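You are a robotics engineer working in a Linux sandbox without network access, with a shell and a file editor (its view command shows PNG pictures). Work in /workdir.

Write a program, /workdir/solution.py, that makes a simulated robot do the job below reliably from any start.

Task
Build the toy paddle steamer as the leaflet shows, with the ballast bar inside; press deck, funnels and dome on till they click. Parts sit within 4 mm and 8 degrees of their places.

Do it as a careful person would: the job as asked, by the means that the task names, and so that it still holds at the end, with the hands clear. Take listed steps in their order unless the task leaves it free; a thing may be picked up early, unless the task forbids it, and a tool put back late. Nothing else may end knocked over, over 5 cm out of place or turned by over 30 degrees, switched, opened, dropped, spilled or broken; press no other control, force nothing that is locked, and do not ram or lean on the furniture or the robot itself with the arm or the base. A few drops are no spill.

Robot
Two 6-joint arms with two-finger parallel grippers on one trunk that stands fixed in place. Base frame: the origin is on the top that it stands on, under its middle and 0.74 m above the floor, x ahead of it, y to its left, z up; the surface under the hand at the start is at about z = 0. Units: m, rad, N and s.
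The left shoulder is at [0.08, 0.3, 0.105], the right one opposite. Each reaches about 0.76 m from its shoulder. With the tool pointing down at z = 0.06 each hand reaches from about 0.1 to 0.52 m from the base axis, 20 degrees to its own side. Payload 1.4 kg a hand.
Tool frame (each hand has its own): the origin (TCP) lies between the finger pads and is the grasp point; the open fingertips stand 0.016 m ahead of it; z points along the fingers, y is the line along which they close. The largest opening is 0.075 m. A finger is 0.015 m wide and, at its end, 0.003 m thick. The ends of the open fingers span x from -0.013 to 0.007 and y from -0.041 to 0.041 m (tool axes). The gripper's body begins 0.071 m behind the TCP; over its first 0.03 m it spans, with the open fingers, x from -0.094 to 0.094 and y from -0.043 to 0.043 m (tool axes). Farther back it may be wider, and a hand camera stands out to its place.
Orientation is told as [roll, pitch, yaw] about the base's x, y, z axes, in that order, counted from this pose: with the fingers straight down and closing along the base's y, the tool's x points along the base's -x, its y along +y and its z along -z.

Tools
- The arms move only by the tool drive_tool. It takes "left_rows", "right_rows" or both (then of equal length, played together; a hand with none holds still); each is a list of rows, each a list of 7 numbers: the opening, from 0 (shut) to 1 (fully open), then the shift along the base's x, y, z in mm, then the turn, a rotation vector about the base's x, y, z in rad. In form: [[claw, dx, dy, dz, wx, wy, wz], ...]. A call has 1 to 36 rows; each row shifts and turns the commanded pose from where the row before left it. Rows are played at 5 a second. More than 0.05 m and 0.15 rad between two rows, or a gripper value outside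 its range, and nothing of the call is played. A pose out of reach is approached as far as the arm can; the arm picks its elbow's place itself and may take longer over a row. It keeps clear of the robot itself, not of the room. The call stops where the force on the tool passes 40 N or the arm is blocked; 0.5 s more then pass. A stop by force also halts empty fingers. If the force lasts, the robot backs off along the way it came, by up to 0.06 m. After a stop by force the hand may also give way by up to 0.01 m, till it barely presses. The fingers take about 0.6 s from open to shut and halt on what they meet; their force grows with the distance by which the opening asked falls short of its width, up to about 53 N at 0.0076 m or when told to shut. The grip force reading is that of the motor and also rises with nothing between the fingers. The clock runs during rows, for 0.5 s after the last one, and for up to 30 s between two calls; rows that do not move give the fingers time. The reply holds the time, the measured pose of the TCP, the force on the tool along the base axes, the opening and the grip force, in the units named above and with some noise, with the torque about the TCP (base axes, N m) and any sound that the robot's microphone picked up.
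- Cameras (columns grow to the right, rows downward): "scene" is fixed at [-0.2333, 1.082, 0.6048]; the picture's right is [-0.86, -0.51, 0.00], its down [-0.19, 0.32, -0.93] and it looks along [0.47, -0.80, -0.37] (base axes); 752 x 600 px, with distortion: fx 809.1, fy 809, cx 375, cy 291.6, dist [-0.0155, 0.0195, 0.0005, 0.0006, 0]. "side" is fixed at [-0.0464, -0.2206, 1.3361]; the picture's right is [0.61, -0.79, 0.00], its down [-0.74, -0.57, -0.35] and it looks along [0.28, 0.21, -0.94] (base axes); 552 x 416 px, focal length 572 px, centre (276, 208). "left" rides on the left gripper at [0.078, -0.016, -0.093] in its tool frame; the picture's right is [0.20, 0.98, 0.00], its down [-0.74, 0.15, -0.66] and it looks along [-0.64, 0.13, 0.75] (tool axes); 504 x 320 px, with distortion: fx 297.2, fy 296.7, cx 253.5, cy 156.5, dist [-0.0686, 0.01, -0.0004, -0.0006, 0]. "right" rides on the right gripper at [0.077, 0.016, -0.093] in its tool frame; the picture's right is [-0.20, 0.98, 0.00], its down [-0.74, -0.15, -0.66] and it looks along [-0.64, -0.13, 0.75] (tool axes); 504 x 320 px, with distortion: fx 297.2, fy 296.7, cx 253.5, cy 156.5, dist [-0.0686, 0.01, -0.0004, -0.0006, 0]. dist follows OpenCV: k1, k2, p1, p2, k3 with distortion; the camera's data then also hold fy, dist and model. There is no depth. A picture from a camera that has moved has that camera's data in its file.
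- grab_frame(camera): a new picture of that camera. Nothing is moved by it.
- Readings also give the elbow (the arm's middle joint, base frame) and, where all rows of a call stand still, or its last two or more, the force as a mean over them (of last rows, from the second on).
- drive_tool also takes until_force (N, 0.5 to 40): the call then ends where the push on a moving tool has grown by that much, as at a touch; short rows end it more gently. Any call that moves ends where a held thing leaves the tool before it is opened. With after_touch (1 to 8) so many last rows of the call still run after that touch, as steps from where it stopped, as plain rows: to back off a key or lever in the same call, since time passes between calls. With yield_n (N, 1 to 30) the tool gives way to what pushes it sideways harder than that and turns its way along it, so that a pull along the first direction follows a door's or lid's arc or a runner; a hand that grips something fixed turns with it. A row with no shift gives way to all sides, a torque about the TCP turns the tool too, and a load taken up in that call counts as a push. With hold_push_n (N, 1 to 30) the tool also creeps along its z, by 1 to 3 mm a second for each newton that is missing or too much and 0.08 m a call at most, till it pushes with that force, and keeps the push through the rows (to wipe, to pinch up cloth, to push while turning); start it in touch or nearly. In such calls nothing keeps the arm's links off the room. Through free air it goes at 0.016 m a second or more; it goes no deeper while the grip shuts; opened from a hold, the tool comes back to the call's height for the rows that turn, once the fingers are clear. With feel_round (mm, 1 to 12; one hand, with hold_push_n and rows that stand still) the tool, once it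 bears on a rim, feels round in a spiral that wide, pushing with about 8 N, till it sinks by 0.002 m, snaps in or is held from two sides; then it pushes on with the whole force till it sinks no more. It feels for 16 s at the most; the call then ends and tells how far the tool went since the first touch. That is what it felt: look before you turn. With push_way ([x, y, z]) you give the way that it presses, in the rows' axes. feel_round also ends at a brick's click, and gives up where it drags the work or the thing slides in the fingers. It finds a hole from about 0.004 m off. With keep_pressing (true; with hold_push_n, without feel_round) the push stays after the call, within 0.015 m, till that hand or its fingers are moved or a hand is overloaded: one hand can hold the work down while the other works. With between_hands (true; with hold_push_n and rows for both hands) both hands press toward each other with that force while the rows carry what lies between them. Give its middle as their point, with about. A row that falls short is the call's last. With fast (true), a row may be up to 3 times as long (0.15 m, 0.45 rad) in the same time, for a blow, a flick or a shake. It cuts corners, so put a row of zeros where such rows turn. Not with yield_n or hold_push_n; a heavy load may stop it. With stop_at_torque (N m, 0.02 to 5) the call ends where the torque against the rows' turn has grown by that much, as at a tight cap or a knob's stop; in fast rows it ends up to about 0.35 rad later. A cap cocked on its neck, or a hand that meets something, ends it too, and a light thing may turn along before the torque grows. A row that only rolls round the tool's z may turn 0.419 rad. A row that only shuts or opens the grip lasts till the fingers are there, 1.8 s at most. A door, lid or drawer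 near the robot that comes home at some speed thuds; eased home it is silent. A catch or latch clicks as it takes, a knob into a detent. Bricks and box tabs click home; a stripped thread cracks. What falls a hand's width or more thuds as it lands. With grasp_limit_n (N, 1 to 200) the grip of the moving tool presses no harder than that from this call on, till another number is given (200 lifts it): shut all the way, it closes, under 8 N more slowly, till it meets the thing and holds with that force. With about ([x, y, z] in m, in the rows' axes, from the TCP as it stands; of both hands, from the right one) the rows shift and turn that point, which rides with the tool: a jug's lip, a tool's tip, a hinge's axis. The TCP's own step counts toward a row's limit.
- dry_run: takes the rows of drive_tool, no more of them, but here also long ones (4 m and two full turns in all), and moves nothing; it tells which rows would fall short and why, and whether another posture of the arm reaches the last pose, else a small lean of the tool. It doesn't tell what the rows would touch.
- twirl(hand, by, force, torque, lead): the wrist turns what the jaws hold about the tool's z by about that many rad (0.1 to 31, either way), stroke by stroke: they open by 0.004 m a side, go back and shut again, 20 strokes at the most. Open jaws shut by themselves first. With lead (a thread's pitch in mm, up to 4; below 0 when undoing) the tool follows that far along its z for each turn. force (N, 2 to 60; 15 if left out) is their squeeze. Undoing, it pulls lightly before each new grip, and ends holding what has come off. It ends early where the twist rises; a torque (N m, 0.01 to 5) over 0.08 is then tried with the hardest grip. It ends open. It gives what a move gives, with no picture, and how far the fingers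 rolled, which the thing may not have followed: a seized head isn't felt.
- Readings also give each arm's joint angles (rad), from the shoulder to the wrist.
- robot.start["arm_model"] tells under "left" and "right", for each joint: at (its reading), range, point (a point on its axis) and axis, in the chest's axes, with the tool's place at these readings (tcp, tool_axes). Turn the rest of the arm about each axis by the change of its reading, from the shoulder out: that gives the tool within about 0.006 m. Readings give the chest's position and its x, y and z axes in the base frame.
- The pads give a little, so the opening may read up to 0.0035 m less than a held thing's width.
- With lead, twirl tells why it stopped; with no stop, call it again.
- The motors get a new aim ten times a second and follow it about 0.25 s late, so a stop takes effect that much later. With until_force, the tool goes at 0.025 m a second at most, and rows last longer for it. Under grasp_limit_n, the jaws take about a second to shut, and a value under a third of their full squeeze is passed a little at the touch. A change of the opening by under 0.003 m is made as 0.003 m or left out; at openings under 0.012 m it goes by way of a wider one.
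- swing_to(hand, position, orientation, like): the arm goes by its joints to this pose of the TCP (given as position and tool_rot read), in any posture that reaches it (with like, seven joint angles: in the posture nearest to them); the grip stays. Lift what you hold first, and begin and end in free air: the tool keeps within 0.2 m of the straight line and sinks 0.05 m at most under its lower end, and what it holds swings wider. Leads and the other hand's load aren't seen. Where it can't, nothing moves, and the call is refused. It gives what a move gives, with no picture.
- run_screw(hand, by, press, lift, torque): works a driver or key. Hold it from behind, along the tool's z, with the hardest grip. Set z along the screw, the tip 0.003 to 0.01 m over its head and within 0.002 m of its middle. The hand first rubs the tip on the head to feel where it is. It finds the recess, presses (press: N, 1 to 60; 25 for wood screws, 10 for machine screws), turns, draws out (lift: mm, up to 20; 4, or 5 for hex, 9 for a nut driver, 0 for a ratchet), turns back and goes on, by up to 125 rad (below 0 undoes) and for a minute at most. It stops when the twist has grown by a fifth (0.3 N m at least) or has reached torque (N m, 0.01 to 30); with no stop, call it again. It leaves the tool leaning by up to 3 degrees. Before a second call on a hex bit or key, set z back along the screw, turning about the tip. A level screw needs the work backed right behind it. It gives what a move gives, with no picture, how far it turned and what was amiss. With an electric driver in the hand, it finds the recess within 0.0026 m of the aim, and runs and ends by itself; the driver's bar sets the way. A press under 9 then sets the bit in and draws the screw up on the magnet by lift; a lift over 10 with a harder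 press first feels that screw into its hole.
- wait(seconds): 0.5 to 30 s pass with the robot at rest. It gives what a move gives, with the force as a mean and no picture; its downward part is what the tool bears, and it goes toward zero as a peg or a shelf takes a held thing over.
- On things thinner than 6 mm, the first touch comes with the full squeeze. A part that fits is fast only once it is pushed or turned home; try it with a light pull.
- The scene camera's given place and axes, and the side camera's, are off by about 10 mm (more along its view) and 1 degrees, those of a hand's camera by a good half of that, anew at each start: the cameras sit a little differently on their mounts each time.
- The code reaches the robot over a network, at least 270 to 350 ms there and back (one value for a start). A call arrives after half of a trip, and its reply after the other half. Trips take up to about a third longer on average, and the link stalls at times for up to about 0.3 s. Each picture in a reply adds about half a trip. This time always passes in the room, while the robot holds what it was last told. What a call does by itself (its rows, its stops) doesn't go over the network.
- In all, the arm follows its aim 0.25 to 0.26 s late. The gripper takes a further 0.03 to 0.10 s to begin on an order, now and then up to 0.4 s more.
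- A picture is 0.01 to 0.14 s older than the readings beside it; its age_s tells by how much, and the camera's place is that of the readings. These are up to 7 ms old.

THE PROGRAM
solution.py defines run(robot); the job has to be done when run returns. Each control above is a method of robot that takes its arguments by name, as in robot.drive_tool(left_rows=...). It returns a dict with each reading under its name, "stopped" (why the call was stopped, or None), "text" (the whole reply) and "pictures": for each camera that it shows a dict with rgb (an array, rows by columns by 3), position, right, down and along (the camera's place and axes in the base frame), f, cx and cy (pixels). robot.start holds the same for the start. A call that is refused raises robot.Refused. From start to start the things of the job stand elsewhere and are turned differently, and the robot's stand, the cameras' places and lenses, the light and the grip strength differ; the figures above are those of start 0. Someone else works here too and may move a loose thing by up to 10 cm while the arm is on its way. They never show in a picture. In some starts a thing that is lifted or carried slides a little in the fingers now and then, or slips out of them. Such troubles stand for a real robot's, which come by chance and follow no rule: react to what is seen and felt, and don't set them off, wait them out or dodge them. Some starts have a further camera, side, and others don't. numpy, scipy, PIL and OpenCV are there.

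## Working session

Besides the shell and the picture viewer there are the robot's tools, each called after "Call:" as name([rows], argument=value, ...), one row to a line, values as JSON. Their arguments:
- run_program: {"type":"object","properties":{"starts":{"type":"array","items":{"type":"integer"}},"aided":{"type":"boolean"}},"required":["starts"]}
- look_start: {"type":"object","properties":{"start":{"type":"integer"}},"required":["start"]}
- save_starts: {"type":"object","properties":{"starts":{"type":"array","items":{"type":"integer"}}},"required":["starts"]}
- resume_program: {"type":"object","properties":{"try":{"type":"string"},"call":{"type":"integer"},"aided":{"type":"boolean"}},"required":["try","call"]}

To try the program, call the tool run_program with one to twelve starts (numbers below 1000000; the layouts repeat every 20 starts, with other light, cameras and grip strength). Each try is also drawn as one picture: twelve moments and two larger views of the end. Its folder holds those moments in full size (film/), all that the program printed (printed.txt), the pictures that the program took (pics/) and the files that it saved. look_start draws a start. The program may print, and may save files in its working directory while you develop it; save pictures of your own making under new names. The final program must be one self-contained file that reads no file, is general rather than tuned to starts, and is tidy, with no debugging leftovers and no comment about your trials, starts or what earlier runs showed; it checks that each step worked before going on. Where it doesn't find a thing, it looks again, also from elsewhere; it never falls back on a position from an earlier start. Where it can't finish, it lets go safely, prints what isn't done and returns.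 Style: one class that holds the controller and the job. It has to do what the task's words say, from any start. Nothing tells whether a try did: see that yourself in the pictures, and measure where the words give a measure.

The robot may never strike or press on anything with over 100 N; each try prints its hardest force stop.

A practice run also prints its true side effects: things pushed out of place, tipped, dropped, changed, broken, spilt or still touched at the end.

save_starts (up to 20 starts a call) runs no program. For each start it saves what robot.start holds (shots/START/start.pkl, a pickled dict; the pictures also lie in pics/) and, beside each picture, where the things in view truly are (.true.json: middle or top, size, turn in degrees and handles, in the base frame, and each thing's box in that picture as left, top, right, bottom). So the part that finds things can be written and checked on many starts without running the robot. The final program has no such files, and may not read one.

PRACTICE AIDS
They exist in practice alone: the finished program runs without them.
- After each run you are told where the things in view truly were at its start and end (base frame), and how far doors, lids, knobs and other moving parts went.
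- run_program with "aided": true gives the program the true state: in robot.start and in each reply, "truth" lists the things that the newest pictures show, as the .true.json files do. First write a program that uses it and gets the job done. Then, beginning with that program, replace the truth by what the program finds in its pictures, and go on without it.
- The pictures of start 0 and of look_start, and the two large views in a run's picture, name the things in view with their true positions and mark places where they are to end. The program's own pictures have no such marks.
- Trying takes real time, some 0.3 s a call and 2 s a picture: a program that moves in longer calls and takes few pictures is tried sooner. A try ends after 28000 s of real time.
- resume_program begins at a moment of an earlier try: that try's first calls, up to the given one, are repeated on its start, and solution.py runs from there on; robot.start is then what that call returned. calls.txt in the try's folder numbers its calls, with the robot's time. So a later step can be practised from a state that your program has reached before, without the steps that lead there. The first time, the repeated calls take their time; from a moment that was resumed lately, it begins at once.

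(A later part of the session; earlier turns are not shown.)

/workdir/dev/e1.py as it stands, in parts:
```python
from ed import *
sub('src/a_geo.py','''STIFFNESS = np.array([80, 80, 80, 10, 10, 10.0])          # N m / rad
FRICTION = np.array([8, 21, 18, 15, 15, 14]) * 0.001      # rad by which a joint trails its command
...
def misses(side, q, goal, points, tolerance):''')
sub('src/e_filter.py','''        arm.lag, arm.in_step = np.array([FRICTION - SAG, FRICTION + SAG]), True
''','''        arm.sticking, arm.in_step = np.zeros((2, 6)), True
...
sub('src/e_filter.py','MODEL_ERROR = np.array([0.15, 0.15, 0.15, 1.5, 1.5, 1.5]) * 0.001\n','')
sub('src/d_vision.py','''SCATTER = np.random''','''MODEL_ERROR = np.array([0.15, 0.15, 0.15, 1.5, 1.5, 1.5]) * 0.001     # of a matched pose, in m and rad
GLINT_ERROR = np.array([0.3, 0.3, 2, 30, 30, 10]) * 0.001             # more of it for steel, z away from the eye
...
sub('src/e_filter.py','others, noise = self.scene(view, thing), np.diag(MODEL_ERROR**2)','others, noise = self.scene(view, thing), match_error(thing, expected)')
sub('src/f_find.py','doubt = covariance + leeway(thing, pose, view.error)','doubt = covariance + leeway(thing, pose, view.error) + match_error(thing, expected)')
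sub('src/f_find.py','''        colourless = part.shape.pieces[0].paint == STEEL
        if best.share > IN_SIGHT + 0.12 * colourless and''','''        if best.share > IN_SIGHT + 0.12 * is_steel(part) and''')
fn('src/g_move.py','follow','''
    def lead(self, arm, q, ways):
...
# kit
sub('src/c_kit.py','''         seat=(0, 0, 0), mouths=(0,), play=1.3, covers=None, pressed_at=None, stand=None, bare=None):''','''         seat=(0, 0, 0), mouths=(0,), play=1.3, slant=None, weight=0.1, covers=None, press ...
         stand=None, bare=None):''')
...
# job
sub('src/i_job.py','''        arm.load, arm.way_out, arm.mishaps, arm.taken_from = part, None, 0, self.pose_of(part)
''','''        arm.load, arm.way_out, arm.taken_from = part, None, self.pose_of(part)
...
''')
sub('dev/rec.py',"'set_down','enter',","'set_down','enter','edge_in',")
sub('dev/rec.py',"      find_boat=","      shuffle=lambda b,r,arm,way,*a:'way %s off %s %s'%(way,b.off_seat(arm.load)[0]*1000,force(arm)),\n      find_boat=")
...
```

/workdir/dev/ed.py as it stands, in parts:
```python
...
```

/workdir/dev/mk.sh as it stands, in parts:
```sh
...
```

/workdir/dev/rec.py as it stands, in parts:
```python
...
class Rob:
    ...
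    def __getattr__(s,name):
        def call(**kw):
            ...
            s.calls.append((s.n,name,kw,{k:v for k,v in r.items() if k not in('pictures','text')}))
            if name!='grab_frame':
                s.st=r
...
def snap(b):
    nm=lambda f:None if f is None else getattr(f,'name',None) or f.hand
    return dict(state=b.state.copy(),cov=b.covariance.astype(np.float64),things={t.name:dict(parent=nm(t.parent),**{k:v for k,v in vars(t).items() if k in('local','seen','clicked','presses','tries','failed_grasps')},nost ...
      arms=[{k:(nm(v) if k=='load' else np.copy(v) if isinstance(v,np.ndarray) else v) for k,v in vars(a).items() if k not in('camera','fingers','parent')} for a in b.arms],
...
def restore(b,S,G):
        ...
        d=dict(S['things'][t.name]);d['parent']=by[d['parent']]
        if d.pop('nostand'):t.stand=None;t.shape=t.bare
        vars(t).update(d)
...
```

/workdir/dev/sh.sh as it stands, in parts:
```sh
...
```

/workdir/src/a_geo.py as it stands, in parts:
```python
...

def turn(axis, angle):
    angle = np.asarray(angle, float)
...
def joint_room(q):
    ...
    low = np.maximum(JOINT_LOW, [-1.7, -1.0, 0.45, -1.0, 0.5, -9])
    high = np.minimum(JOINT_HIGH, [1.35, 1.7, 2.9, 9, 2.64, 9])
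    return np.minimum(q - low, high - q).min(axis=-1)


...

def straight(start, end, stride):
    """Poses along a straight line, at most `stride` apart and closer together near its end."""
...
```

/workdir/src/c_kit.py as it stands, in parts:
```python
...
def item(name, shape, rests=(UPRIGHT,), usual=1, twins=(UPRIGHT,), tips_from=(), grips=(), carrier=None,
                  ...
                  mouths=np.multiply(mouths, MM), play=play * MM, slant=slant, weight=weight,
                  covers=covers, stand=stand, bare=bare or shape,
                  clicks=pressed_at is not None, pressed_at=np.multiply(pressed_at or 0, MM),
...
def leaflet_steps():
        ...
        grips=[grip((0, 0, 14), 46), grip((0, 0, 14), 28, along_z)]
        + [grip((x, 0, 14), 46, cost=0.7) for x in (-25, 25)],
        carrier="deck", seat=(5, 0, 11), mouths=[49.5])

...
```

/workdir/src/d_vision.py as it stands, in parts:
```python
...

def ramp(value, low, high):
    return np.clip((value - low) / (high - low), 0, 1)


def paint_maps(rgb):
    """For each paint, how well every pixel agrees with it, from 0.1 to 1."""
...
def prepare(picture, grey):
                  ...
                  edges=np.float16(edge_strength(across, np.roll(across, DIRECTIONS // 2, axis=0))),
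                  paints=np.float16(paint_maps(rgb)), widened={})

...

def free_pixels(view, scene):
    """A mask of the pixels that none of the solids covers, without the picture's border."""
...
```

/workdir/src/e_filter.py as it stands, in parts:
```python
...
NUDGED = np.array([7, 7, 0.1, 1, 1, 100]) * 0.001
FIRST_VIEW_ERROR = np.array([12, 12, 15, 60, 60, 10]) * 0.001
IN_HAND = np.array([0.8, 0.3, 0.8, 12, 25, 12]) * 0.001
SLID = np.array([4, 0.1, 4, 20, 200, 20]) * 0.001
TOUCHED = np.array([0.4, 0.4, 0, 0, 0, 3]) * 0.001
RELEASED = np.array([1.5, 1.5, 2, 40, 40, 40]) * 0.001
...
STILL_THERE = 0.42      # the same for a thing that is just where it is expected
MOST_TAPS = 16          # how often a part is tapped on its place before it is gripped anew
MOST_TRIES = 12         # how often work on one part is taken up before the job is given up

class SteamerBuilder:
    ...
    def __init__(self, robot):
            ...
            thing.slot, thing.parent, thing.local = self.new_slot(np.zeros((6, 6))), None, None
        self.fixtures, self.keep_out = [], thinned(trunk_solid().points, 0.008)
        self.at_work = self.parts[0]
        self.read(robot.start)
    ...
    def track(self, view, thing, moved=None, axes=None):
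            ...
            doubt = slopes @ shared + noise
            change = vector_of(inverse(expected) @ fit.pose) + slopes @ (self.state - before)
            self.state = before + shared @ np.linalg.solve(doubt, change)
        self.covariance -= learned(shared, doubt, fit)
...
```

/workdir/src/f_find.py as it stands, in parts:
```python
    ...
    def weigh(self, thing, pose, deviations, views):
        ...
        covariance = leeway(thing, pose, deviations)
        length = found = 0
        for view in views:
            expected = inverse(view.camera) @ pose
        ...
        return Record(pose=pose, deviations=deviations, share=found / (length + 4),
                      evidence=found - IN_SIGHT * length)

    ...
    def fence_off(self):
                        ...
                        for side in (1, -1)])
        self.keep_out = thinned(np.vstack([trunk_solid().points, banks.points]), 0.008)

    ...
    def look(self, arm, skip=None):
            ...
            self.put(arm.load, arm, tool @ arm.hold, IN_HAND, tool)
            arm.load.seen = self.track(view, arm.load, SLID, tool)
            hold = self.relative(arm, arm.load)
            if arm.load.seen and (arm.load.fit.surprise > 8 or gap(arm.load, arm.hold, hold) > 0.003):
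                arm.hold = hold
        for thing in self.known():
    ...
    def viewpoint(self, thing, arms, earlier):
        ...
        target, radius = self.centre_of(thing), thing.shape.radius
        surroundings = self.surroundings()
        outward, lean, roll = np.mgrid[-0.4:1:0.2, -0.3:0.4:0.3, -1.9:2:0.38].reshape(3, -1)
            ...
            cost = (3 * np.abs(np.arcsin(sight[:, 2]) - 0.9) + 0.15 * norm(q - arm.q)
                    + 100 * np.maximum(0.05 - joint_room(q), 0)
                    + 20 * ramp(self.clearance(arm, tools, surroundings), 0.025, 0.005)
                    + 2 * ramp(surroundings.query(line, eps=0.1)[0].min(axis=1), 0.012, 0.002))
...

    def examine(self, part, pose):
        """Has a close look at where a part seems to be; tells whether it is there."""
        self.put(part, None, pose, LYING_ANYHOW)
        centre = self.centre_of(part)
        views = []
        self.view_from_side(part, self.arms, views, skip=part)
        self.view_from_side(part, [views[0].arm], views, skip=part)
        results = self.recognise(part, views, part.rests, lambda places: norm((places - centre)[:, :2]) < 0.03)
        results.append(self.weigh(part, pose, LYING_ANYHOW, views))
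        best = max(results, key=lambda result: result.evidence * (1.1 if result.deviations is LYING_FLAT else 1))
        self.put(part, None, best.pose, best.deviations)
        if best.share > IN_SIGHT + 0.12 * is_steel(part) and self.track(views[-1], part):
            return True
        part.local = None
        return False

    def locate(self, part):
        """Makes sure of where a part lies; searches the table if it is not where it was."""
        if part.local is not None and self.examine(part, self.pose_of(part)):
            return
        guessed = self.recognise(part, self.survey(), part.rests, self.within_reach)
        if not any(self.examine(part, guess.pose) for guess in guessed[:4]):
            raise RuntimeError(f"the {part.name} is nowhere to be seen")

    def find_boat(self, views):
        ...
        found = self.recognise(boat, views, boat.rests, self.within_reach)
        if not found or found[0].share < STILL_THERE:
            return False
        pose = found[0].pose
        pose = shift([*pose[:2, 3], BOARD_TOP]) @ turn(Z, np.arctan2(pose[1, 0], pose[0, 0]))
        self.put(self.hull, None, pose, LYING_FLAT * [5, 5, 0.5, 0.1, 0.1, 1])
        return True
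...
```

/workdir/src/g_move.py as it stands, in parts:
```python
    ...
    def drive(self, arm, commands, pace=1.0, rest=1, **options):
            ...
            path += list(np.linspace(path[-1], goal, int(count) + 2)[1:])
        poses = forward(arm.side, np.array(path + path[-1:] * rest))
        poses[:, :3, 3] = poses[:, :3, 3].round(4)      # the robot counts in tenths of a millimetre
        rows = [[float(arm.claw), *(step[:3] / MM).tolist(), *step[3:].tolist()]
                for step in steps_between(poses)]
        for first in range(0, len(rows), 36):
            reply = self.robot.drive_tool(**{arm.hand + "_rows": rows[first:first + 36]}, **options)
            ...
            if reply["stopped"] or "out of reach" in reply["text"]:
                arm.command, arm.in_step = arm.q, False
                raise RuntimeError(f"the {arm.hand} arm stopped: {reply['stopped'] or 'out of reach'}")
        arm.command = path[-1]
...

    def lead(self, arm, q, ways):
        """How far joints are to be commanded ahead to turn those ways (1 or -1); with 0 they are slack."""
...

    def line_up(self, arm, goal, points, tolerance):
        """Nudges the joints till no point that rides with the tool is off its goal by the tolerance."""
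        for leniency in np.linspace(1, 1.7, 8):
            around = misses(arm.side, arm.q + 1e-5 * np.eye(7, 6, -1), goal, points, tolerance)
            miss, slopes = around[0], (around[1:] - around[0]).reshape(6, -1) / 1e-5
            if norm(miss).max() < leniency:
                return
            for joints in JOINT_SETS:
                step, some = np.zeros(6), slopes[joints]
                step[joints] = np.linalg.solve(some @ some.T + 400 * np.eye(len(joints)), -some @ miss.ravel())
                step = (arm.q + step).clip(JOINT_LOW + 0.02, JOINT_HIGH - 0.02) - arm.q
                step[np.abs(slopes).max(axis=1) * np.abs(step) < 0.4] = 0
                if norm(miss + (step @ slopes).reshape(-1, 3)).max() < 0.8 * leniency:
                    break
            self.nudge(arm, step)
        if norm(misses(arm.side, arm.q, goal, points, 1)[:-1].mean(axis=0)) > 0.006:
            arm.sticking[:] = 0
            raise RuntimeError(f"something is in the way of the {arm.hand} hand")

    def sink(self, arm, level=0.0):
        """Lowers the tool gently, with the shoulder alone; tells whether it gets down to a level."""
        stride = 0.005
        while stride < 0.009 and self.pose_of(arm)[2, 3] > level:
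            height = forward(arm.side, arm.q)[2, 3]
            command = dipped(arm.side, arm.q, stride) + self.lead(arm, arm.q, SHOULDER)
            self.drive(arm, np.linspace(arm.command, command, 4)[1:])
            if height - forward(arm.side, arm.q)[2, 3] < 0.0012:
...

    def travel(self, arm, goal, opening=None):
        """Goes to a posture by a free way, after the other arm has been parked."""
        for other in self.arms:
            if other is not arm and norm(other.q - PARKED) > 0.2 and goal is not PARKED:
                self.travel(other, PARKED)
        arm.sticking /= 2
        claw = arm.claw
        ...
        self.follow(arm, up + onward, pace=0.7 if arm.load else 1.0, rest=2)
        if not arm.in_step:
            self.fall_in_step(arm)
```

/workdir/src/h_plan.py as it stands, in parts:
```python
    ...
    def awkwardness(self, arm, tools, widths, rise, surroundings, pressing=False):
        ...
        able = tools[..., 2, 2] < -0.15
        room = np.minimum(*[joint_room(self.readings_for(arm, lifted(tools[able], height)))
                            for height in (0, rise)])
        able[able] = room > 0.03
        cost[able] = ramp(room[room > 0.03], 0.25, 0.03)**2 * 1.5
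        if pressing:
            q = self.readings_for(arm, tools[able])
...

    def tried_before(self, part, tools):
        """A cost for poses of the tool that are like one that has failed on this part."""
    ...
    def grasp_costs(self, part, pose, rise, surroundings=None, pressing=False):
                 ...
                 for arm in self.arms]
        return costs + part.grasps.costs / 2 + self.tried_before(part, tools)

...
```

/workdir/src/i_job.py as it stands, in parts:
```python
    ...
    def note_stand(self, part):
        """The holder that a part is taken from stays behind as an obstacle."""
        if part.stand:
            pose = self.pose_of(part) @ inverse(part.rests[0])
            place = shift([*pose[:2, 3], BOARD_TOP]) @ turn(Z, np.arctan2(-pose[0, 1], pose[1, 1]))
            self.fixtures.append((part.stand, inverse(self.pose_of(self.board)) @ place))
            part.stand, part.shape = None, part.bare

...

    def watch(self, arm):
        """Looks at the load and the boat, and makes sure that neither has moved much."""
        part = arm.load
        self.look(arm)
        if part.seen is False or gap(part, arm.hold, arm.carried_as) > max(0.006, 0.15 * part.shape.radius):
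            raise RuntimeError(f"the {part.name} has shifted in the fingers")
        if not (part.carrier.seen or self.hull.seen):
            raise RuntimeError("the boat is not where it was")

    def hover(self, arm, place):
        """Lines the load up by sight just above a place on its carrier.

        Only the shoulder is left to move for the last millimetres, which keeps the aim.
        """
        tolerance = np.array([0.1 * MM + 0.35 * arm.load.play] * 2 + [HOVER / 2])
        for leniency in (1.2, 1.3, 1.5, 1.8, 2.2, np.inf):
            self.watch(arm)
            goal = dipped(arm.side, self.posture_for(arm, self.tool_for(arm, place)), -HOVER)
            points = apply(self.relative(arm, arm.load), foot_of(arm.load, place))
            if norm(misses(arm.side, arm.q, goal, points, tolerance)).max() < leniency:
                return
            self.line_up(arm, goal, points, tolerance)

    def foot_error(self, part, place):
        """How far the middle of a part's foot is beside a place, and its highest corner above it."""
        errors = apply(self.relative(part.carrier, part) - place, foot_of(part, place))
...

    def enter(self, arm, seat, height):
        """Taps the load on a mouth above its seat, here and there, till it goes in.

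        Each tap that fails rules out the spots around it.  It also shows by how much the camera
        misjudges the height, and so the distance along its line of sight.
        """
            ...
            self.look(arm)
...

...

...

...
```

View /workdir/v/a.png

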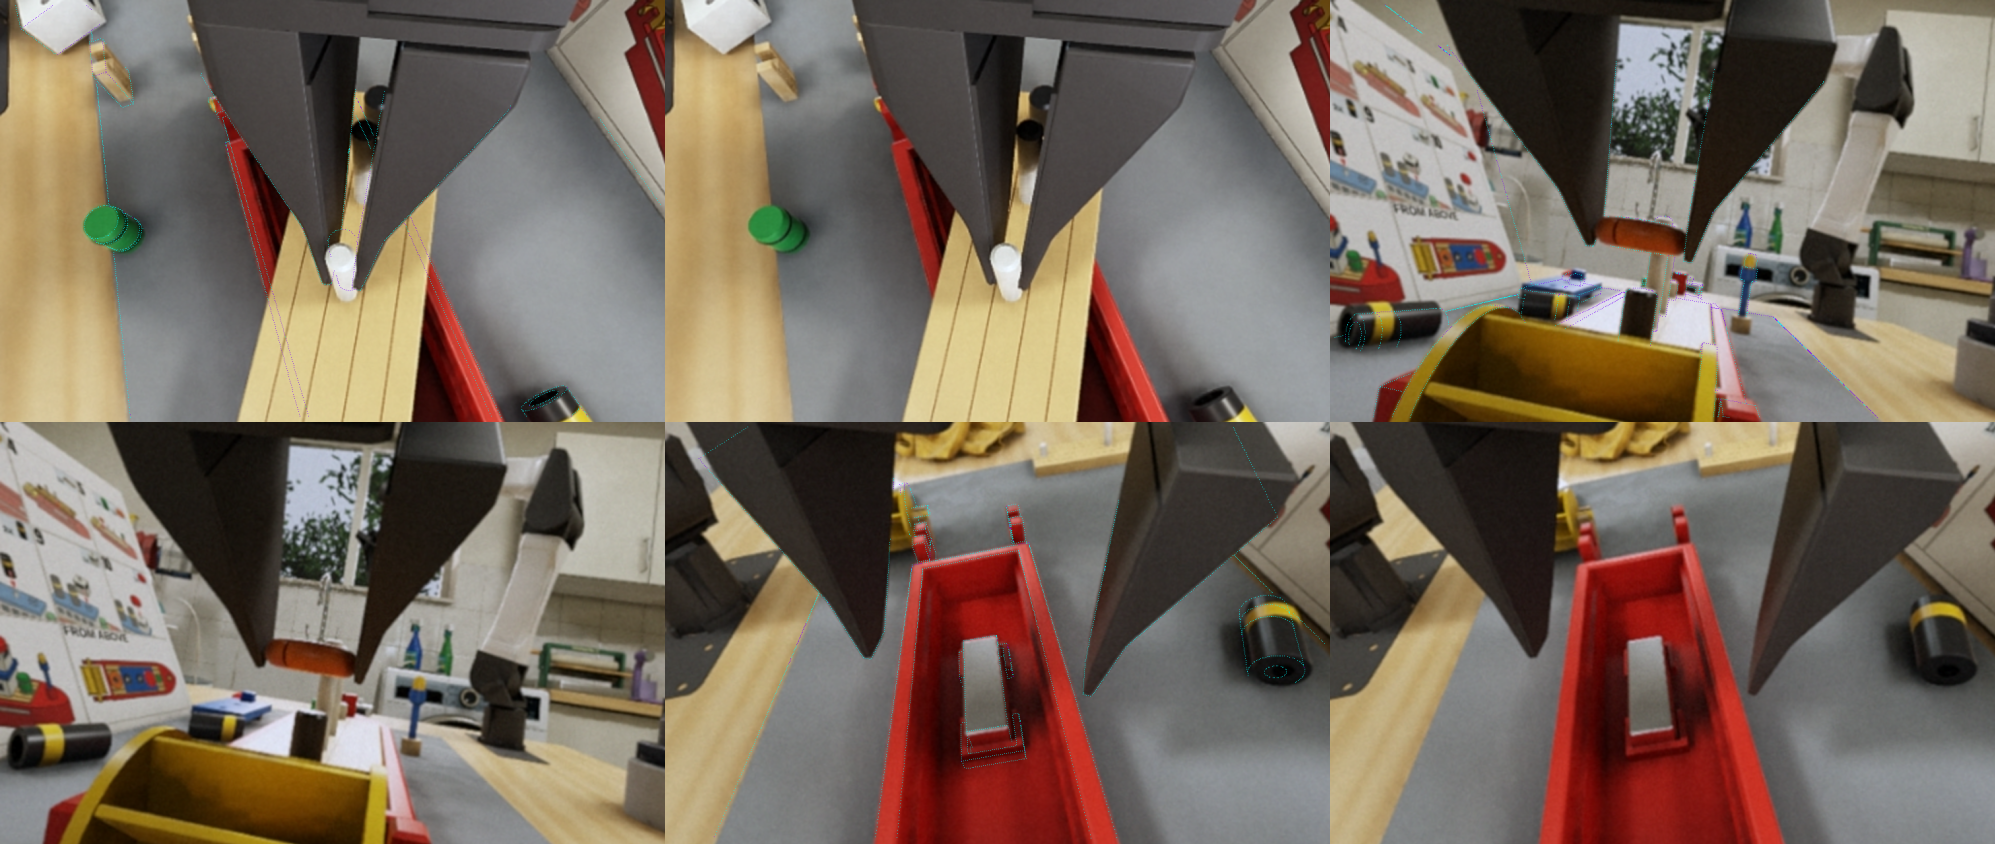

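```bash
cd /workdir/dev; export OMP_NUM_THREADS=1; cp -r ../src src_021; cat > e4.py <<'E'
from ed import *
# --- arms
sub('src/a_geo.py','[1.35, 1.7, 2.9, 9, 2.64, 9])\n    return np.minimum(q - low, high - q).min(axis=-1)\n',
'''[1.65, 1.7, 2.9, 9, 2.64, 9])
    return np.minimum(q - low, high - q).min(axis=-1)


def cramped(q):
    """From 0 to 1: how likely the arm is to meet the robot's own body, reaching across it or folded up."""
    return np.maximum(ramp(q[..., 0], 1.2, 1.65), ramp(q[..., 2], 2.2, 2.7))
''')
sub('src/d_vision.py','''def ramp(value, low, high):
    return np.clip((value - low) / (high - low), 0, 1)


''','')
sub('src/a_geo.py','def turn(axis, angle):','''def ramp(value, low, high):
    return np.clip((value - low) / (high - low), 0, 1)


def turn(axis, angle):''')
sub('src/a_geo.py','def straight(start','''def rows_for(side, path, claw):
    """The rows of a call that lead the commanded pose along a path of joint angles."""
    poses = forward(side, np.array(path))
    poses[:, :3, 3] = poses[:, :3, 3].round(4)      # the robot counts in tenths of a millimetre
    return [[float(claw), *(step[:3] / MM).tolist(), *step[3:].tolist()] for step in steps_between(poses)]


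def straight(start''')
sub('src/g_move.py','''        poses = forward(arm.side, np.array(path + path[-1:] * rest))
        poses[:, :3, 3] = poses[:, :3, 3].round(4)      # the robot counts in tenths of a millimetre
        rows = [[float(arm.claw), *(step[:3] / MM).tolist(), *step[3:].tolist()]
                for step in steps_between(poses)]
''','''        rows = rows_for(arm.side, path + path[-1:] * rest, arm.claw)
''')
sub('src/g_move.py','''                arm.command, arm.in_step = arm.q, False
''','''                for each in self.arms:
                    each.command, each.in_step = each.q, False
''')
sub('src/g_move.py','''    def lead(self''','''    def reaches(self, arm, tools):
        """Asks the robot whether the arm gets to these poses, and a little beyond, clear of its body."""
        self.make_room_for(arm)
        first, *others = [self.posture_for(arm, tool) + [0.015, 0, 0.035, -0.035, 0, 0] for tool in tools]
        rows = rows_for(arm.side, [*np.linspace(arm.command, first, 25), *others], 1)
        return "fall short" not in self.robot.dry_run(**{arm.hand + "_rows": rows})["text"]

    def lead(self''')
fn('src/g_move.py','line_up','''
    def line_up(self, arm, goal, points, tolerance):
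        """Nudges the joints till no point that rides with the tool is off its goal by the tolerance."""
        def distance():
            return norm(misses(arm.side, arm.q, goal, points, 1)[:-1].mean(axis=0))

        farthest = distance() + 0.006
        for leniency in np.linspace(1, 1.7, 8):
            around = misses(arm.side, arm.q + 1e-5 * np.eye(7, 6, -1), goal, points, tolerance)
            miss, slopes = around[0], (around[1:] - around[0]).reshape(6, -1) / 1e-5
            if norm(miss).max() < leniency:
                return
            for joints in JOINT_SETS:
                step, some = np.zeros(6), slopes[joints]
                step[joints] = np.linalg.solve(some @ some.T + 400 * np.eye(len(joints)), -some @ miss.ravel())
                step = (arm.q + step).clip(JOINT_LOW + 0.02, JOINT_HIGH - 0.02) - arm.q
                step[np.abs(slopes).max(axis=1) * np.abs(step) < 0.4] = 0
                if norm(miss + (step @ slopes).reshape(-1, 3)).max() < 0.8 * leniency:
                    break
            self.nudge(arm, step)
            if distance() > farthest:
                break
        if distance() > 0.006:
            arm.sticking[:], arm.in_step = 0, False
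            raise RuntimeError(f"something is in the way of the {arm.hand} hand")
''')
sub('src/g_move.py','''    def travel(self, arm, goal, opening=None):
        """Goes to a posture by a free way, after the other arm has been parked."""
        for other in self.arms:
            if other is not arm and norm(other.q - PARKED) > 0.2 and goal is not PARKED:
                self.travel(other, PARKED)
''','''    def make_room_for(self, arm):
        for other in self.arms:
            if other is not arm and norm(other.q - PARKED) > 0.2:
                self.travel(other, PARKED)

    def travel(self, arm, goal, opening=None):
        """Goes to a posture by a free way, after the other arm has been parked."""
        if goal is not PARKED:
            self.make_room_for(arm)
''')
sub('src/g_move.py','        if not arm.in_step:\n','        if not arm.in_step or np.abs(arm.q - goal).max() > 0.05:\n')
fn('src/g_move.py','surroundings','''
    def surroundings(self, without=None, own_body=True):
        """A search tree of points on everything that a hand must not touch, but for the table."""
        points = [apply(pose, shape.points) for shape, pose in self.solids(without)]
        points += self.fences + [self.own_body] * own_body
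        return cKDTree(np.vstack(points), balanced_tree=False, compact_nodes=False)
''')
sub('src/e_filter.py','self.fixtures, self.keep_out = [], thinned(trunk_solid().points, 0.008)\n        self.at_work = self.parts[0]',
'self.fixtures, self.fences, self.own_body = [], [], thinned(trunk_solid().points, 0.008)\n        self.at_work, self.dice = self.parts[0], np.random.default_rng(0)')
sub('src/f_find.py','self.keep_out = thinned(np.vstack([trunk_solid().points, banks.points]), 0.008)','self.fences = [thinned(banks.points, 0.008)]')
# --- planner
sub('src/h_plan.py','''        room = np.minimum(*[joint_room(self.readings_for(arm, lifted(tools[able], height)))
                            for height in (0, rise)])
        able[able] = room > 0.03
        cost[able] = ramp(room[room > 0.03], 0.25, 0.03)**2 * 1.5
''','''        q = np.array([self.readings_for(arm, lifted(tools[able], height)) for height in (0, rise)])
        room = joint_room(q).min(axis=0)
        able[able] = room > 0.03
        cost[able] = (1.5 * ramp(room, 0.25, 0.03)**2 + 3 * cramped(q).max(axis=0))[room > 0.03]
''')
fn('src/h_plan.py','tried_before','''
    def tried_before(self, failures, tools):
        """A cost for poses of the tool that are like one that has failed."""
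        return sum(1.5 * ramp((tools[..., :3, :3] * failed[:3, :3]).sum(axis=(-2, -1)), 2.5, 3)
                   * (norm(tools[..., :3, 3] - failed[:3, 3]) < 0.02) for failed in failures)
''')
sub('src/h_plan.py','self.tried_before(part, tools)','self.tried_before(part.failed_grasps, tools)')
sub('src/i_job.py','''        widths, surroundings = np.full(len(tools), 2 * part.pressed_at[1]), self.surroundings()
        costs = np.array([self.awkwardness(arm, self.pose_of(part) @ tools, widths, HOVER, surroundings, True)
                          for arm in self.arms]) + self.tried_before(part, self.pose_of(part) @ tools)
''','''        placed, widths = self.pose_of(part) @ tools, np.full(len(tools), 2 * part.pressed_at[1])
        costs = np.array([self.awkwardness(arm, placed, widths, HOVER, self.surroundings(), True)
                          for arm in self.arms]) + self.tried_before(part.failed_grasps, placed)
''')
fn('src/h_plan.py','plan','''
    def costs_ahead(self, costs):
        """From the costs of the grasps at the seat and at each stop, those of going on to the seat."""
        ahead = costs[:1]
        for _ in range(3):
            onward = STOP_COST + (costs[1:] + ahead.min(axis=0)).min(axis=(1, 2), keepdims=True)
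            ahead = np.vstack([costs[:1], costs[1:] + onward])
        return ahead

    def plan(self, part):
        """The arm and grasp with which to take a part, and its next stop; None for its seat."""
        part.grasps = part.grasps or grasps_of(part)
        pose, tools = self.pose_of(part), part.twins[:, None] @ part.grasps.tools
        surroundings = self.surroundings(part)
        taking = self.grasp_costs(part, pose, 0.02, self.surroundings(part, own_body=False))
        seating = self.grasp_costs(part, self.seat_of(part), part.mouths[0] + HOVER, surroundings, part.clicks)
        costs = np.where(part.grasps.seats, seating.min(axis=1), np.inf)[None]
        stops, checked, refusals = [None], {0}, 0
        while refusals < MOST_REFUSALS:
            if len(stops) == 1 and (taking.min(axis=1) + costs).min() > STOP_COST:
                stops += self.stops_for(part, surroundings)
                costs = np.array([*costs] + [self.grasp_costs(part, at, 0.02).min(axis=1) for at in stops[1:]])
            total = taking.min(axis=1) + self.costs_ahead(costs)
            if np.isinf(total.min()):
                break
            stop, side, grasp = np.unravel_index(total.argmin(), total.shape)
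            twin = taking[side, :, grasp].argmin()
            arm, tool = self.arms[side], tools[twin, grasp]
            if stop not in checked:
                checked.add(stop)
                costs[stop] = self.grasp_costs(part, stops[stop], 0.02, surroundings).min(axis=1)
            elif self.reaches(arm, [pose @ backed_off(part, tool), pose @ tool, lifted(pose @ tool, 0.025)]):
                return Record(arm=arm, tool=tool, width=part.grasps.widths[grasp], stop=stops[stop],
                              cost=total.min())
            else:
                refusals += 1
                taking[side] += self.tried_before([pose @ tool], pose @ tools) / 2
                taking[side, twin, grasp] = np.inf
        raise RuntimeError(f"no hand can get at the {part.name}")
''')
sub('src/e_filter.py','MOST_TRIES = 12 ','MOST_REFUSALS = 80      # how many grasps may turn out to be too near the robot\'s own body\nMOST_TRIES = 12 ')
sub('src/e_filter.py','MOST_TAPS = 16 ','WELL_SEEN = 80          # points of outline by which the boat has to be found when a part is put on\nMOST_TAPS = 14 ')
sub('src/c_kit.py','''        + [grip((x, 0, 14), 46, cost=0.7) for x in (-25, 25)],''','''        + [grip((x, 0, 14), 46, cost=0.7) for x in (-25, 25)]
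        + [grip((x, 0, 14), 46, cost=2, seats=False) for x in (-40, 40)],''')
# --- seeing
sub('src/d_vision.py','paints=np.float16(paint_maps(rgb)), widened={})','paints=np.float16(paint_maps(rgb)), light=np.float16(rgb.max(axis=2)), widened={})')
sub('src/d_vision.py','def free_pixels(','''def hole_shades(view, shape, pose, others):
    """For each hole of a solid that is in plain view, its brightness as a share of that around it."""
    shades = []
    for hole in shape.pieces:
        if hole.paint == HOLE and shape.pieces[0].paint != BLACK:
            facing = -unit(point_of(pose, hole.centre)) @ pose[:3, 2]
            half = np.ptp(hole.corners, axis=0) / 2
            rings = lathe([(1.8, 0), (half[0] / MM + 2.6, 0)], sides=8) * MM
            pixels = project(view, apply(pose, rings + hole.centre + [0, 0, np.sign(facing) * half[2]]))
            _, paint, _, owner = cast(view, [(shape, pose), *others], rays_of(view, pixels))
            if abs(facing) > 0.22 and (paint[:8] == HOLE).all() and (inside(view, pixels) & (owner == 0)).all():
                light = view.light.take(cells_of(view, pixels)) + 5.0
                shades.append(np.percentile(light[:8], 30) / np.percentile(light[8:], 30))
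    return np.array(shades)


def free_pixels(''')
sub('src/c_kit.py','covers=covers, stand=stand,','covers=covers, stand=stand, in_stand=bool(stand),')
sub('src/i_job.py','        if part.stand:\n','        if part.in_stand:\n')
sub('src/i_job.py','part.stand, part.shape = None, part.bare','part.in_stand, part.shape = False, part.bare')
sub('dev/rec.py','nostand=t.stand is None','nostand=not t.in_stand')
sub('dev/rec.py','t.stand=None;t.shape','t.in_stand=False;t.shape')
sub('dev/rec.py',"if name!='grab_frame':","if name=='dry_run':\n                if 'every row' not in r['text']:s.log('   dry',s.n,r['text'][:90])\n            elif name!='grab_frame':")
E
python e4.py; sh mk.sh; cat > h2.py <<'E'
from lk import *
import re
np.set_printoptions(precision=2,suppress=True,linewidth=170)
for f in sorted(glob.glob('../runs/021_*/log.txt')):
    run=f.split('/')[2];seen=set();o=[]
    for m in re.finditer(r'examine (cabin|roof) #(\d+)x\d+ True',open(f).read()):
        if m[1] in seen or not os.path.exists(f'../runs/{run}/snap/plan_{m[2]}.pkl'):continue
        seen.add(m[1]);n=int(m[2]);b=state(run,f'plan_{n}');t=b.by[m[1]];T=b.pose_of(t);A=[];B=[]
        for k in(n-2,n):
            b,v=raw(run,k)
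            for L,W in((A,T),(B,T@turn(Z,HALF))):
                g=match(v,t.shape,inverse(v.camera)@W,leeway(t,W,v.error),b.scene(v,t))
                if g:L+=list(hole_shades(v,t.shape,g.pose,b.scene(v,t)))
        o.append('%s %s flipped %s'%(m[1],np.array(A,float),np.array(B,float)))
    print(run[-2:],*o)
E
python h2.py
```

```text
40 cabin [0.4  0.36 0.32 0.28] flipped [1.02 0.46 1.01 0.39] roof [0.29 0.28 0.11 0.19] flipped [0.95 0.33 1.08 0.18]
41 cabin [0.24 0.34 0.23 0.31] flipped [1.   0.35 1.01 0.35] roof [0.27 0.24 0.12 0.16] flipped [1.01 0.28 1.   0.17]
42 cabin [0.24 0.21 0.29 0.15] flipped [1.   0.22 1.01 0.19] roof [0.26 0.24 0.26 0.18] flipped [0.96 0.27 0.97 0.3 ]
43
44 cabin [0.22 0.15 0.17 0.21] flipped [0.98 0.16 1.01 0.22] roof [0.28 0.21 0.11 0.16] flipped [0.85 0.28 1.34 0.15]
46 cabin [0.65 0.78 0.48 0.53] flipped [1.04 0.79 0.99 0.53]
47 cabin [0.33 0.36 0.18 0.2 ] flipped [1.01 0.36 1.01 0.17] roof [0.26 0.25 0.1  0.19] flipped [0.92 0.27 1.05 0.18]
48 cabin [0.31 0.24 0.23 0.33] flipped [1.   0.25 1.01 0.29] roof [0.25 0.23 0.32 0.22] flipped [0.99 0.31 1.12 0.41]
49 cabin [0.2  0.24 0.24 0.25] flipped [0.99 0.25 1.   0.26] roof [0.28 0.24 0.32 0.23] flipped [0.98 0.34 1.1  0.43]
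50
52 cabin [0.14 0.16 0.27 0.27] flipped [1.   0.19 1.01 0.42] roof [0.17 0.13 0.09 0.08] flipped [0.98 0.22 1.09 0.08]
56 cabin [0.15 0.19 0.29 0.22] flipped [1.01 0.27 1.01 0.32] roof [0.2  0.16 0.08 0.09] flipped [0.73 0.32 1.03 0.09]
```

```bash
cd /workdir/dev; export OMP_NUM_THREADS=1; cat > e5.py <<'E'
from ed import *
sub('src/f_find.py','        length = found = 0\n','        length = found = holes = 0\n')
sub('src/f_find.py','''                change = vector_of(inverse(expected) @ fit.pose)
                pose = pose''','''                shades = hole_shades(view, thing.shape, fit.pose, self.scene(view, thing))
                holes += np.interp(shades, [0.65, 0.95], [12, -20]).sum()
                change = vector_of(inverse(expected) @ fit.pose)
                pose = pose''')
sub('src/f_find.py','evidence=found - IN_SIGHT * length)','evidence=found - IN_SIGHT * length + holes)')
fn('src/f_find.py','examine','''
    def examine(self, part, pose):
        """Has a close look at where a part seems to be, till it is clear how it lies; tells whether it is there."""
        def rank(result):
            usual = ((result.pose @ part.twins)[:, 2, :3] @ part.rests[:part.usual, 2, :3].T).max() > 0.7
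            return result.evidence * (1 + 0.1 * (result.deviations is LYING_FLAT) + 0.2 * usual)

        self.put(part, None, pose, LYING_ANYHOW)
        centre, views = self.centre_of(part), []
        self.view_from_side(part, self.arms, views, skip=part)
        while len(views) < 4:
            self.view_from_side(part, [views[0].arm], views, skip=part)
            results = self.recognise(part, views, part.rests, lambda places: norm((places - centre)[:, :2]) < 0.03)
            results.append(self.weigh(part, pose, LYING_ANYHOW, views))
            best = max(results, key=rank)
            rivals = [rank(result) for result in results if gap(part, result.pose, best.pose) > 0.015]
            if best.share < IN_SIGHT or rank(best) > max(rivals, default=0) + 12:
                break
        self.put(part, None, best.pose, best.deviations)
        if best.share > IN_SIGHT + 0.12 * is_steel(part) and self.track(views[-1], part):
            return True
        part.local = None
        return False
''')
sub('src/f_find.py','''                    + 100 * np.maximum(0.05 - joint_room(q), 0)
''','''                    + 100 * np.maximum(0.05 - joint_room(q), 0) + 10 * cramped(q)
                    + 0.2 * (self.at_work.tries - 1) * self.dice.random(len(q))
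''')
sub('src/f_find.py','0.2 * (self.at_work.tries - 1) *','ramp(self.at_work.tries, 2, 6) *')
sub('src/f_find.py','''            arm.load.seen = self.track(view, arm.load, SLID, tool)
''','''            arm.load.seen = self.track(view, arm.load, SLID, tool)
            if arm.load.seen is False and arm.opening < 0.01:
                arm.load.seen = self.track(view, arm.load, SWUNG)
''')
sub('src/e_filter.py','TOUCHED = np.array([0.4, 0.4, 0, 0, 0, 3]) * 0.001','SWUNG = np.array([3, 3, 4, 40, 40, 400]) * 0.001\nTOUCHED = np.array([0.6, 0.6, 0, 0, 0, 4]) * 0.001')
fn('src/i_job.py','watch','''
    def watch(self, arm):
        """Looks at the load and the boat; gives how much more of the boat's outline is found than missed."""
        part = arm.load
        self.look(arm)
        if part.seen is False or gap(part, arm.hold, arm.carried_as) > max(0.006, 0.15 * part.shape.radius):
            raise RuntimeError(f"the {part.name} has shifted in the fingers")
        return sum(thing.fit.length * (1 if thing.seen else -1)
                   for thing in self.things if self.aboard(thing) and thing.seen is not None)

    def sight_boat(self, arm):
        """Makes sure of where the boat is; a load that hides it is held out to either side."""
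        if self.watch(arm) > WELL_SEEN:
            return
        back, tool, found = arm.q, self.pose_of(arm), 0
        for side in (0.06, -0.06):
            self.travel(arm, self.posture_for(arm, lifted(tool, HOVER) @ shift([0, side, 0])))
            found += self.watch(arm)
        if found < WELL_SEEN:
            raise RuntimeError("the boat is not where it was")
        self.travel(arm, back)
''')
fn('src/i_job.py','hover','''
    def hover(self, arm, place):
        """Lines the load up by sight just above a place on its carrier.

        Only the shoulder is left to move for the last millimetres, which keeps the aim.
        """
        tolerance = np.array([0.1 * MM + 0.35 * arm.load.play] * 2 + [HOVER / 2])
        self.sight_boat(arm)
        for leniency in (1.2, 1.3, 1.5, 1.8, 2.2):
            goal = dipped(arm.side, self.posture_for(arm, self.tool_for(arm, place)), -HOVER)
            points = apply(self.relative(arm, arm.load), foot_of(arm.load, place))
            if norm(misses(arm.side, arm.q, goal, points, tolerance)).max() < leniency:
                return
            self.line_up(arm, goal, points, tolerance)
            self.watch(arm)
''')
fn('src/i_job.py','enter','''
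    def enter(self, arm, seat, height):
        """Taps the load on a mouth above its seat, here and there, till it goes in.

        Each tap that fails rules out the spots where it began and ended.  It also shows by how much
        the camera misjudges the height, and so the distance along its line of sight.
        """
        part, mouth = arm.load, lifted(seat, height)
        spots = part.play * np.mgrid[-5:5.1:0.25, -5:5.1:0.25, 0:1].reshape(3, -1).T
        open_yet, aim, biases = np.ones(len(spots)), np.zeros(3), [np.zeros(3)] * 2
        for _ in range(MOST_TAPS):
            self.hover(arm, shift(aim) @ mouth)
            above, hold = arm.q, arm.hold
            entered = self.sink(arm, self.tool_for(arm, mouth)[2, 3] - min(0.45 * height, 0.004))
            self.unsettle(self.hull, TOUCHED)
            self.look(arm)
            pushed_up = apply(self.pose_of(arm) @ (arm.hold - hold), foot_of(part, seat))[:, 2].mean()
            if entered and pushed_up < 0.002:
                if height > part.mouths[-1] or self.bottom_out(arm, seat, height):
                    return
            error = self.foot_error(part, mouth)
            sight = unit(mouth[:3, 3] - self.relative(part.carrier, arm.camera)[:3, 3])
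            if abs(error[2]) < 0.004:
                biases.append(sight / min(sight[2], -0.4) * np.clip(error[2], -0.003, 0.003) * [1, 1, 0])
            for spot in (aim, error):
                open_yet *= 1 - 0.7 * np.exp(-(norm((spots - spot)[:, :2]) / part.play)**2)
            off = (spots - np.mean(biases, axis=0)) @ (np.eye(3) - 0.6 * np.outer(sight, sight))
            aim = spots[np.argmax(open_yet / (1 + (norm(off[:, :2]) / MM)**2)**2)]
            self.line_up(arm, above, PAD[None], 0.002)
        raise RuntimeError(f"the {part.name} does not go into its place")
''')
sub('src/i_job.py','''            for height in (HOVER, 0):
                self.watch(arm)
                self.glide(arm, self.tool_for(arm, lifted(place, height)), stride=0.003)
            tool = self.tool_for(arm, place)
''','''            self.sight_boat(arm)
            self.glide(arm, self.tool_for(arm, lifted(place, HOVER)), stride=0.003)
            self.watch(arm)
            tool = self.tool_for(arm, place)
            self.glide(arm, tool, stride=0.003)
''')
fn('src/i_job.py','in_place','''
    def in_place(self, part):
        """The distance of shining steel is hard to judge, but it only lies low and level in its pocket."""
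        offset, angle = self.off_seat(part)
        top, due = [apply(pose, part.shape.corners)[:, 2].max()
                    for pose in (self.relative(part.carrier, part), part.seat)]
        farthest, steepest = (0.007, 0.07) if is_steel(part) else (0.0035, 0.12)
        return norm(offset[:2]) < farthest and abs(top - due) < 0.004 and angle < steepest
''')
sub('src/i_job.py','elif not self.find_boat(self.survey()):','elif not (self.find_boat(views) or self.find_boat(views + self.survey())):')
E
python e5.py; sh mk.sh; cat > h3.py <<'E'
from lk import *
np.set_printoptions(precision=1,suppress=True,linewidth=170)
for n in(205,219):
    b,v=look('021_start46',n);print(told(b),vector_of(inverse(v.arm.carried_as)@v.arm.hold)*1000)
b,v=look('021_start40',663);t=time.time();print(b.find_boat([v]),b.centre_of(b.hull)*1000,time.time()-t)
def ex(run,name,ns):
    b=state(run,f'look_{ns[0]}');t=b.by[name];T=b.pose_of(t);it=iter(ns)
    def vfs(thing,arms,views,skip=None):
        try:views.append(look(run,next(it))[1])
        except StopIteration:print('wants more',end=' ');views.append(views[-1])
    b.view_from_side=vfs;o=SteamerBuilder.recognise
    def rc(*a):
        r=o(b,*a);print(' '.join('%.2f:%.0f%s'%(x.share,x.evidence,'' if x.deviations is LYING_FLAT else 't') for x in r[:4]),end=' | ');return r
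    b.recognise=rc;r=b.examine(t,T);P=b.pose_of(t);print(run[-2:],name,r,P[:3,3]*1000,P[:3,2])
ex('021_start43','barrel',(224,226));ex('021_start43','barrel',(246,248));ex('021_start43','barrel',(523,525));ex('021_start43','barrel',(1412,1414))
ex('021_start46','cabin',(372,374));ex('021_start49','roof',(395,397));ex('021_start49','roof',(458,460))
E
python h3.py
```

```text
hull:0.93/2/126 deck:0.85/4/163 funnel:0.81/3/42 [   4.5    1.     0.4   -0.8   -0.2 -526.6]
hull:0.94/2/125 deck:0.84/4/162 funnel:0.82/1/44 [   4.6    1.     0.5   -0.8   -2.5 -524.8]
False [341.2  85.4  37.2] 3.599677085876465
0.86:79 0.84:72 0.83:71 0.84:70 | wants more 0.86:114 0.83:102 0.84:72 0.83:71 | 43 barrel True [ 160.5 -396.    10.6] [-0.1 -1.   0. ]
0.79:90 0.82:68 0.83:67 | 43 barrel True [ 282.7 -290.4   19.5] [-0. -1.  0.]
 | 43 barrel True [313.2 -76.2  52.2] [-0.  0.  1.]
0.86:94 0.81:53 | 43 barrel True [415.2 241.1  19.7] [-0.  1.  0.]
0.87:187t 0.86:119t 0.55:8t 0.32:-36t | 46 cabin True [149.2 294.7   9.1] [-0.2 -0.   1. ]
0.91:200t 0.94:199t 0.83:100t 0.79:88t | 49 roof True [ 465.9 -170.    18.4] [ 0. -0.  1.]
0.92:204t 0.93:198t 0.85:112t 0.79:97t | 49 roof True [ 465.4 -172.6   18.4] [ 0. -0.  1.]
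```

```bash
cd /workdir/dev; export OMP_NUM_THREADS=1; sh sh.sh 021_start46 197 204 130 | grep -v look; for a in "40 418 445" "41 521 546" "46 66 91" "50 88 115"; do set -- $a; sh sh.sh 021_start$1 $2 $3 170 | grep -B3 -m1 '!!' | cut -c1-100;  sh sh.sh 021_start$1 $2 $3 170 | grep examine; done; cat > h4.py <<'E'
from lk import *
np.set_printoptions(precision=1,suppress=True,linewidth=170)
b,v=look('021_start40',663)
g=core.guesses
def gg(*a):
    r=g(*a);r.sort(key=lambda x:-x[0]);print(len(r),[(round(float(s),2),T[:2,3]*1000,round(np.degrees(np.arctan2(T[1,0],T[0,0])))) for s,T in r[:6]]);return r
core.guesses=gg
w=b.weigh
def ww(*a):
    r=w(*a);print('%.2f'%r.share,end=' ');return r
b.weigh=ww
print(b.find_boat([v]))
E
python h4.py
```

```text
 line_up left 0.001 #200x4 miss [0.7 -0.3 -1.3 2.9 30.1 27.7]
 set_opening left 0 #201 F[-0.8 0.3 0.3] w7.0 g53
 glide left #202 miss [-1.9 1.1 -2.1 4.7 13.2 -0.6] F[0 -0.2 -3.7] w7.0
 > carry left hull #202 t=522
 > edge_in left #204 t=533
 set_opening right 0 #421 F[1.4 1.2 0.6] w51.0 g53
 glide right #422 miss [-1.2 -1 -1.5 -1.2 2.2 0.8] F[-0.5 1.6 -4.5] w51.0
 > carry right deck #422 t=1025
 !! 423 stopped in row 8 (right hand): the held thing left the tool; the commanded pose is now the m
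 examine roof #442x4 True [359.8 -187.6 19.4] y-176 t0 truth [360 -187 20] y-177 t0 est-true [-0.2 -0.6 -0.6] [2s]
 set_opening left 0 #524 F[-1.8 2.4 0.3] w20.7 g50
 glide left #525 miss [-0.6 0.6 -1.4 7.9 6.6 -1.5] F[-0.3 0.8 -3.7] w20.7
 > carry left deck #525 t=1264
 !! 526 stopped in row 4 (left hand): the held thing left the tool; the commanded pose is now the me
 examine rear funnel #544x5 True [379.7 54.5 20] y-77 t90 truth [378 59 20] y-76 t90 est-true [1.7 -4.5 0]
 line_up left 0.001 #69x6 miss [-0.1 -0.1 0.5 -21.5 13.6 4.5]
 set_opening left 0 #70 F[-1.2 0 -0.7] w19.6 g46
 !! 71 stopped in row 10 (left hand): the held thing left the tool; the commanded pose is now the me
 examine ballast bar #90x4 True [418.9 180 17] y102 t0 truth [422 181 17] y101 t0 est-true [-3.1 -1 -0]
 look left #91 bar:0.87/3/115 wheel:0.92/2/75 cabin:0.92/1/275
 line_up left 0.001 #93x2 miss [-0.2 0.4 0.2 -14.9 -8.3 2.9]
 set_opening left 0 #94 F[-0.2 0.1 1.9] w19.5 g51
 !! 95 stopped in row 10 (left hand): the held thing left the tool; the commanded pose is now the me
 examine ballast bar #113x4 True [278.7 403.4 17] y103 t0 truth [280 404 17] y-77 t0 est-true [-1.3 -0.6 0] [2s]
148 [(0.47, array([321. , 138.1]), -110), (0.44, array([309.8, 102.5]), 70), (0.42, array([330.5, 155.1]), -100), (0.39, array([308.8, 131.8]), -100), (0.34, array([332.8, 122.4]), -120), (0.31, array([337.7, 173. ]), 70)]
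0.41 0.40 0.16 0.23 0.04 0.14 False
```

```bash
cd /workdir/dev; export OMP_NUM_THREADS=1; cat > e6.py <<'E'
from ed import *
sub('src/f_find.py','''        if not found or found[0].share < STILL_THERE:
''','''        found += [self.weigh(boat, guess.pose, SHOVED, views) for guess in found[:4]]
        found.sort(key=lambda guess: -guess.evidence)
        if not found or found[0].share < STILL_THERE:
''')
sub('src/f_find.py','LYING_FLAT * [5, 5, 0.5, 0.1, 0.1, 1]','SHOVED')
sub('src/e_filter.py','FIRST_VIEW_ERROR =','SHOVED = np.array([20, 20, 0.1, 0.3, 0.3, 120]) * 0.001\nFIRST_VIEW_ERROR =')
sub('src/f_find.py','''            results.append(self.weigh(part, pose, LYING_ANYHOW, views))
''','''            results += [self.weigh(part, guess, LYING_ANYHOW, views) for guess in (pose, pose @ turned_over)]
''')
sub('src/f_find.py','''        centre, views = self.centre_of(part), []
        self.view_from_side(part, self.arms''','''        centre, views = self.centre_of(part), []
        turned_over = shift(part.shape.centre) @ UPSIDE_DOWN @ shift(-part.shape.centre)
        self.view_from_side(part, self.arms''')
E
python e6.py; sh mk.sh; python h3.py | tail -8; cat > pl.py <<'E'
"""plan from snapshots with a fake dry_run: pl.py run plan_N part ..."""
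from lk import *
np.set_printoptions(precision=2,suppress=True,linewidth=170)
import re
for run in sys.argv[1:]:
    seen=set()
    for m in re.finditer(r'(?:plan ([a-z ]+) #(\d+) (\w+ cost [\d.]+ w\d+ tilt \d+)|examine ([a-z ]+) #(\d+)x\d+ True[^\n]*\n *EXC plan)',open(f'../runs/{run}/log.txt').read()):
        name,n=m[1] or m[4],m[2] or m[5]
        if name in seen:continue
        seen.add(name);b=state(run,'plan_'+n);p=b.by[name.split()[0]];b.reaches=lambda arm,tools:True;t=time.time()
        try:r=b.plan(p);T=b.pose_of(p)@r.tool;new='%s cost %.2f w%.0f tilt %.0f'%(r.arm.hand,r.cost,r.width*1000,np.degrees(np.arccos(-T[2,2])))
        except RuntimeError as e:print(run,name,e);continue
        if new!=m[3]:print(run[-2:],name,m[3],'->',new,r.stop is not None,b.readings_for(r.arm,T),'%.1fs'%(time.time()-t))
E
python pl.py 021_start46 021_start41 021_start44 021_start42
```

```text
True [314.1 107.4  37. ] 4.425579071044922
0.86:79 0.84:72 0.83:71 0.84:70 | wants more 0.86:114 0.83:102 0.84:72 0.83:71 | 43 barrel True [ 160.5 -396.    10.6] [-0.1 -1.   0. ]
0.79:90 0.82:68 0.83:67 | 43 barrel True [ 282.7 -290.4   19.5] [-0. -1.  0.]
 | 43 barrel True [313.3 -76.4  76.5] [ 0. -0. -1.]
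0.86:94 0.81:53 | 43 barrel True [415.2 241.1  19.7] [-0.  1.  0.]
0.87:187t 0.86:119t 0.55:8t 0.32:-36t | 46 cabin True [149.2 294.7   9.1] [-0.2 -0.   1. ]
0.91:200t 0.94:199t 0.83:100t 0.79:88t | 49 roof True [ 465.9 -170.    18.4] [ 0. -0.  1.]
0.92:204t 0.93:198t 0.85:112t 0.79:97t | 49 roof True [ 465.4 -172.6   18.4] [ 0. -0.  1.]
46 lifebuoy right cost 1.83 w33 tilt 9 -> right cost 2.65 w33 tilt 11 False [-0.47 -0.09  2.36  1.08  1.55  0.07] 0.5s
46 barrel right cost 0.07 w20 tilt 1 -> right cost 0.00 w20 tilt 1 False [1.16 0.54 1.5  1.12 1.58 1.17] 0.6s
46 cabin None -> left cost 5.38 w46 tilt 22 False [ 0.06 -0.81  2.67  1.32  1.94  1.75] 0.5s
41 paddle wheel left cost 0.89 w52 tilt 0 -> left cost 1.38 w52 tilt 30 False [-0.78  0.07  2.23  1.26  1.17  0.72] 0.6s
41 lifebuoy left cost 9.45 w33 tilt 38 -> left cost 2.88 w33 tilt 9 False [1.29 0.95 0.85 1.21 1.52 1.8 ] 0.5s
41 cabin left cost 0.22 w46 tilt 1 -> left cost 1.06 w46 tilt 1 False [-1.   -0.14  2.34  0.98  1.56  1.06] 0.1s
41 front funnel left cost 5.59 w22 tilt 18 -> left cost 6.44 w22 tilt 0 True [ 0.47  0.61  1.42  1.15  1.54 -1.51] 2.0s
41 wheelhouse right cost 1.25 w32 tilt 20 -> right cost 1.61 w32 tilt 20 False [ 0.36 -0.07  2.26  0.83  1.25 -1.13] 0.1s
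44 ballast bar left cost 0.71 w20 tilt 2 -> left cost 1.83 w20 tilt 2 False [ 0.89 -0.21  2.39  0.96  1.6  -0.92] 0.2s
44 paddle wheel left cost 0.89 w52 tilt 0 -> left cost 1.42 w48 tilt 10 False [0.09 0.04 2.14 1.12 1.57 0.09] 0.6s
44 lifebuoy right cost 5.38 w33 tilt 20 -> right cost 4.20 w33 tilt 20 False [-0.23  0.1   2.29  1.12  1.54 -0.03] 0.7s
44 barrel right cost 0.80 w20 tilt 9 -> right cost 1.30 w20 tilt 21 False [ 0.79  0.01  2.34  1.17  1.6  -0.31] 0.6s
44 cabin left cost 0.12 w46 tilt 0 -> left cost 0.26 w46 tilt 0 False [-0.53 -0.03  2.22  0.92  1.6   0.95] 0.1s
42 ballast bar left cost 0.72 w20 tilt 4 -> left cost 1.10 w20 tilt 12 False [ 1.17  0.07  2.18  1.01  1.68 -0.41] 0.2s
42 paddle wheel left cost 0.90 w52 tilt 0 -> left cost 1.06 w52 tilt 15 False [ 0.8  -0.09  2.22  1.17  1.72 -0.75] 0.6s
42 rear funnel right cost 6.84 w22 tilt 15 -> right cost 6.85 w22 tilt 15 True [0.51 0.8  1.11 1.2  1.33 0.44] 2.1s
42 front funnel right cost 3.46 w22 tilt 18 -> right cost 4.83 w22 tilt 25 False [0.35 0.53 1.66 1.31 1.25 0.19] 1.9s
42 wheelhouse right cost 5.39 w32 tilt 30 -> right cost 2.61 w32 tilt 10 False [ 0.36 -0.47  2.52  1.05  1.43 -0.91] 0.1s
42 dome right cost 2.04 w38 tilt 20 -> right cost 2.23 w38 tilt 20 False [-0.17  0.27  2.05  1.19  1.38  0.62] 0.2s
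```

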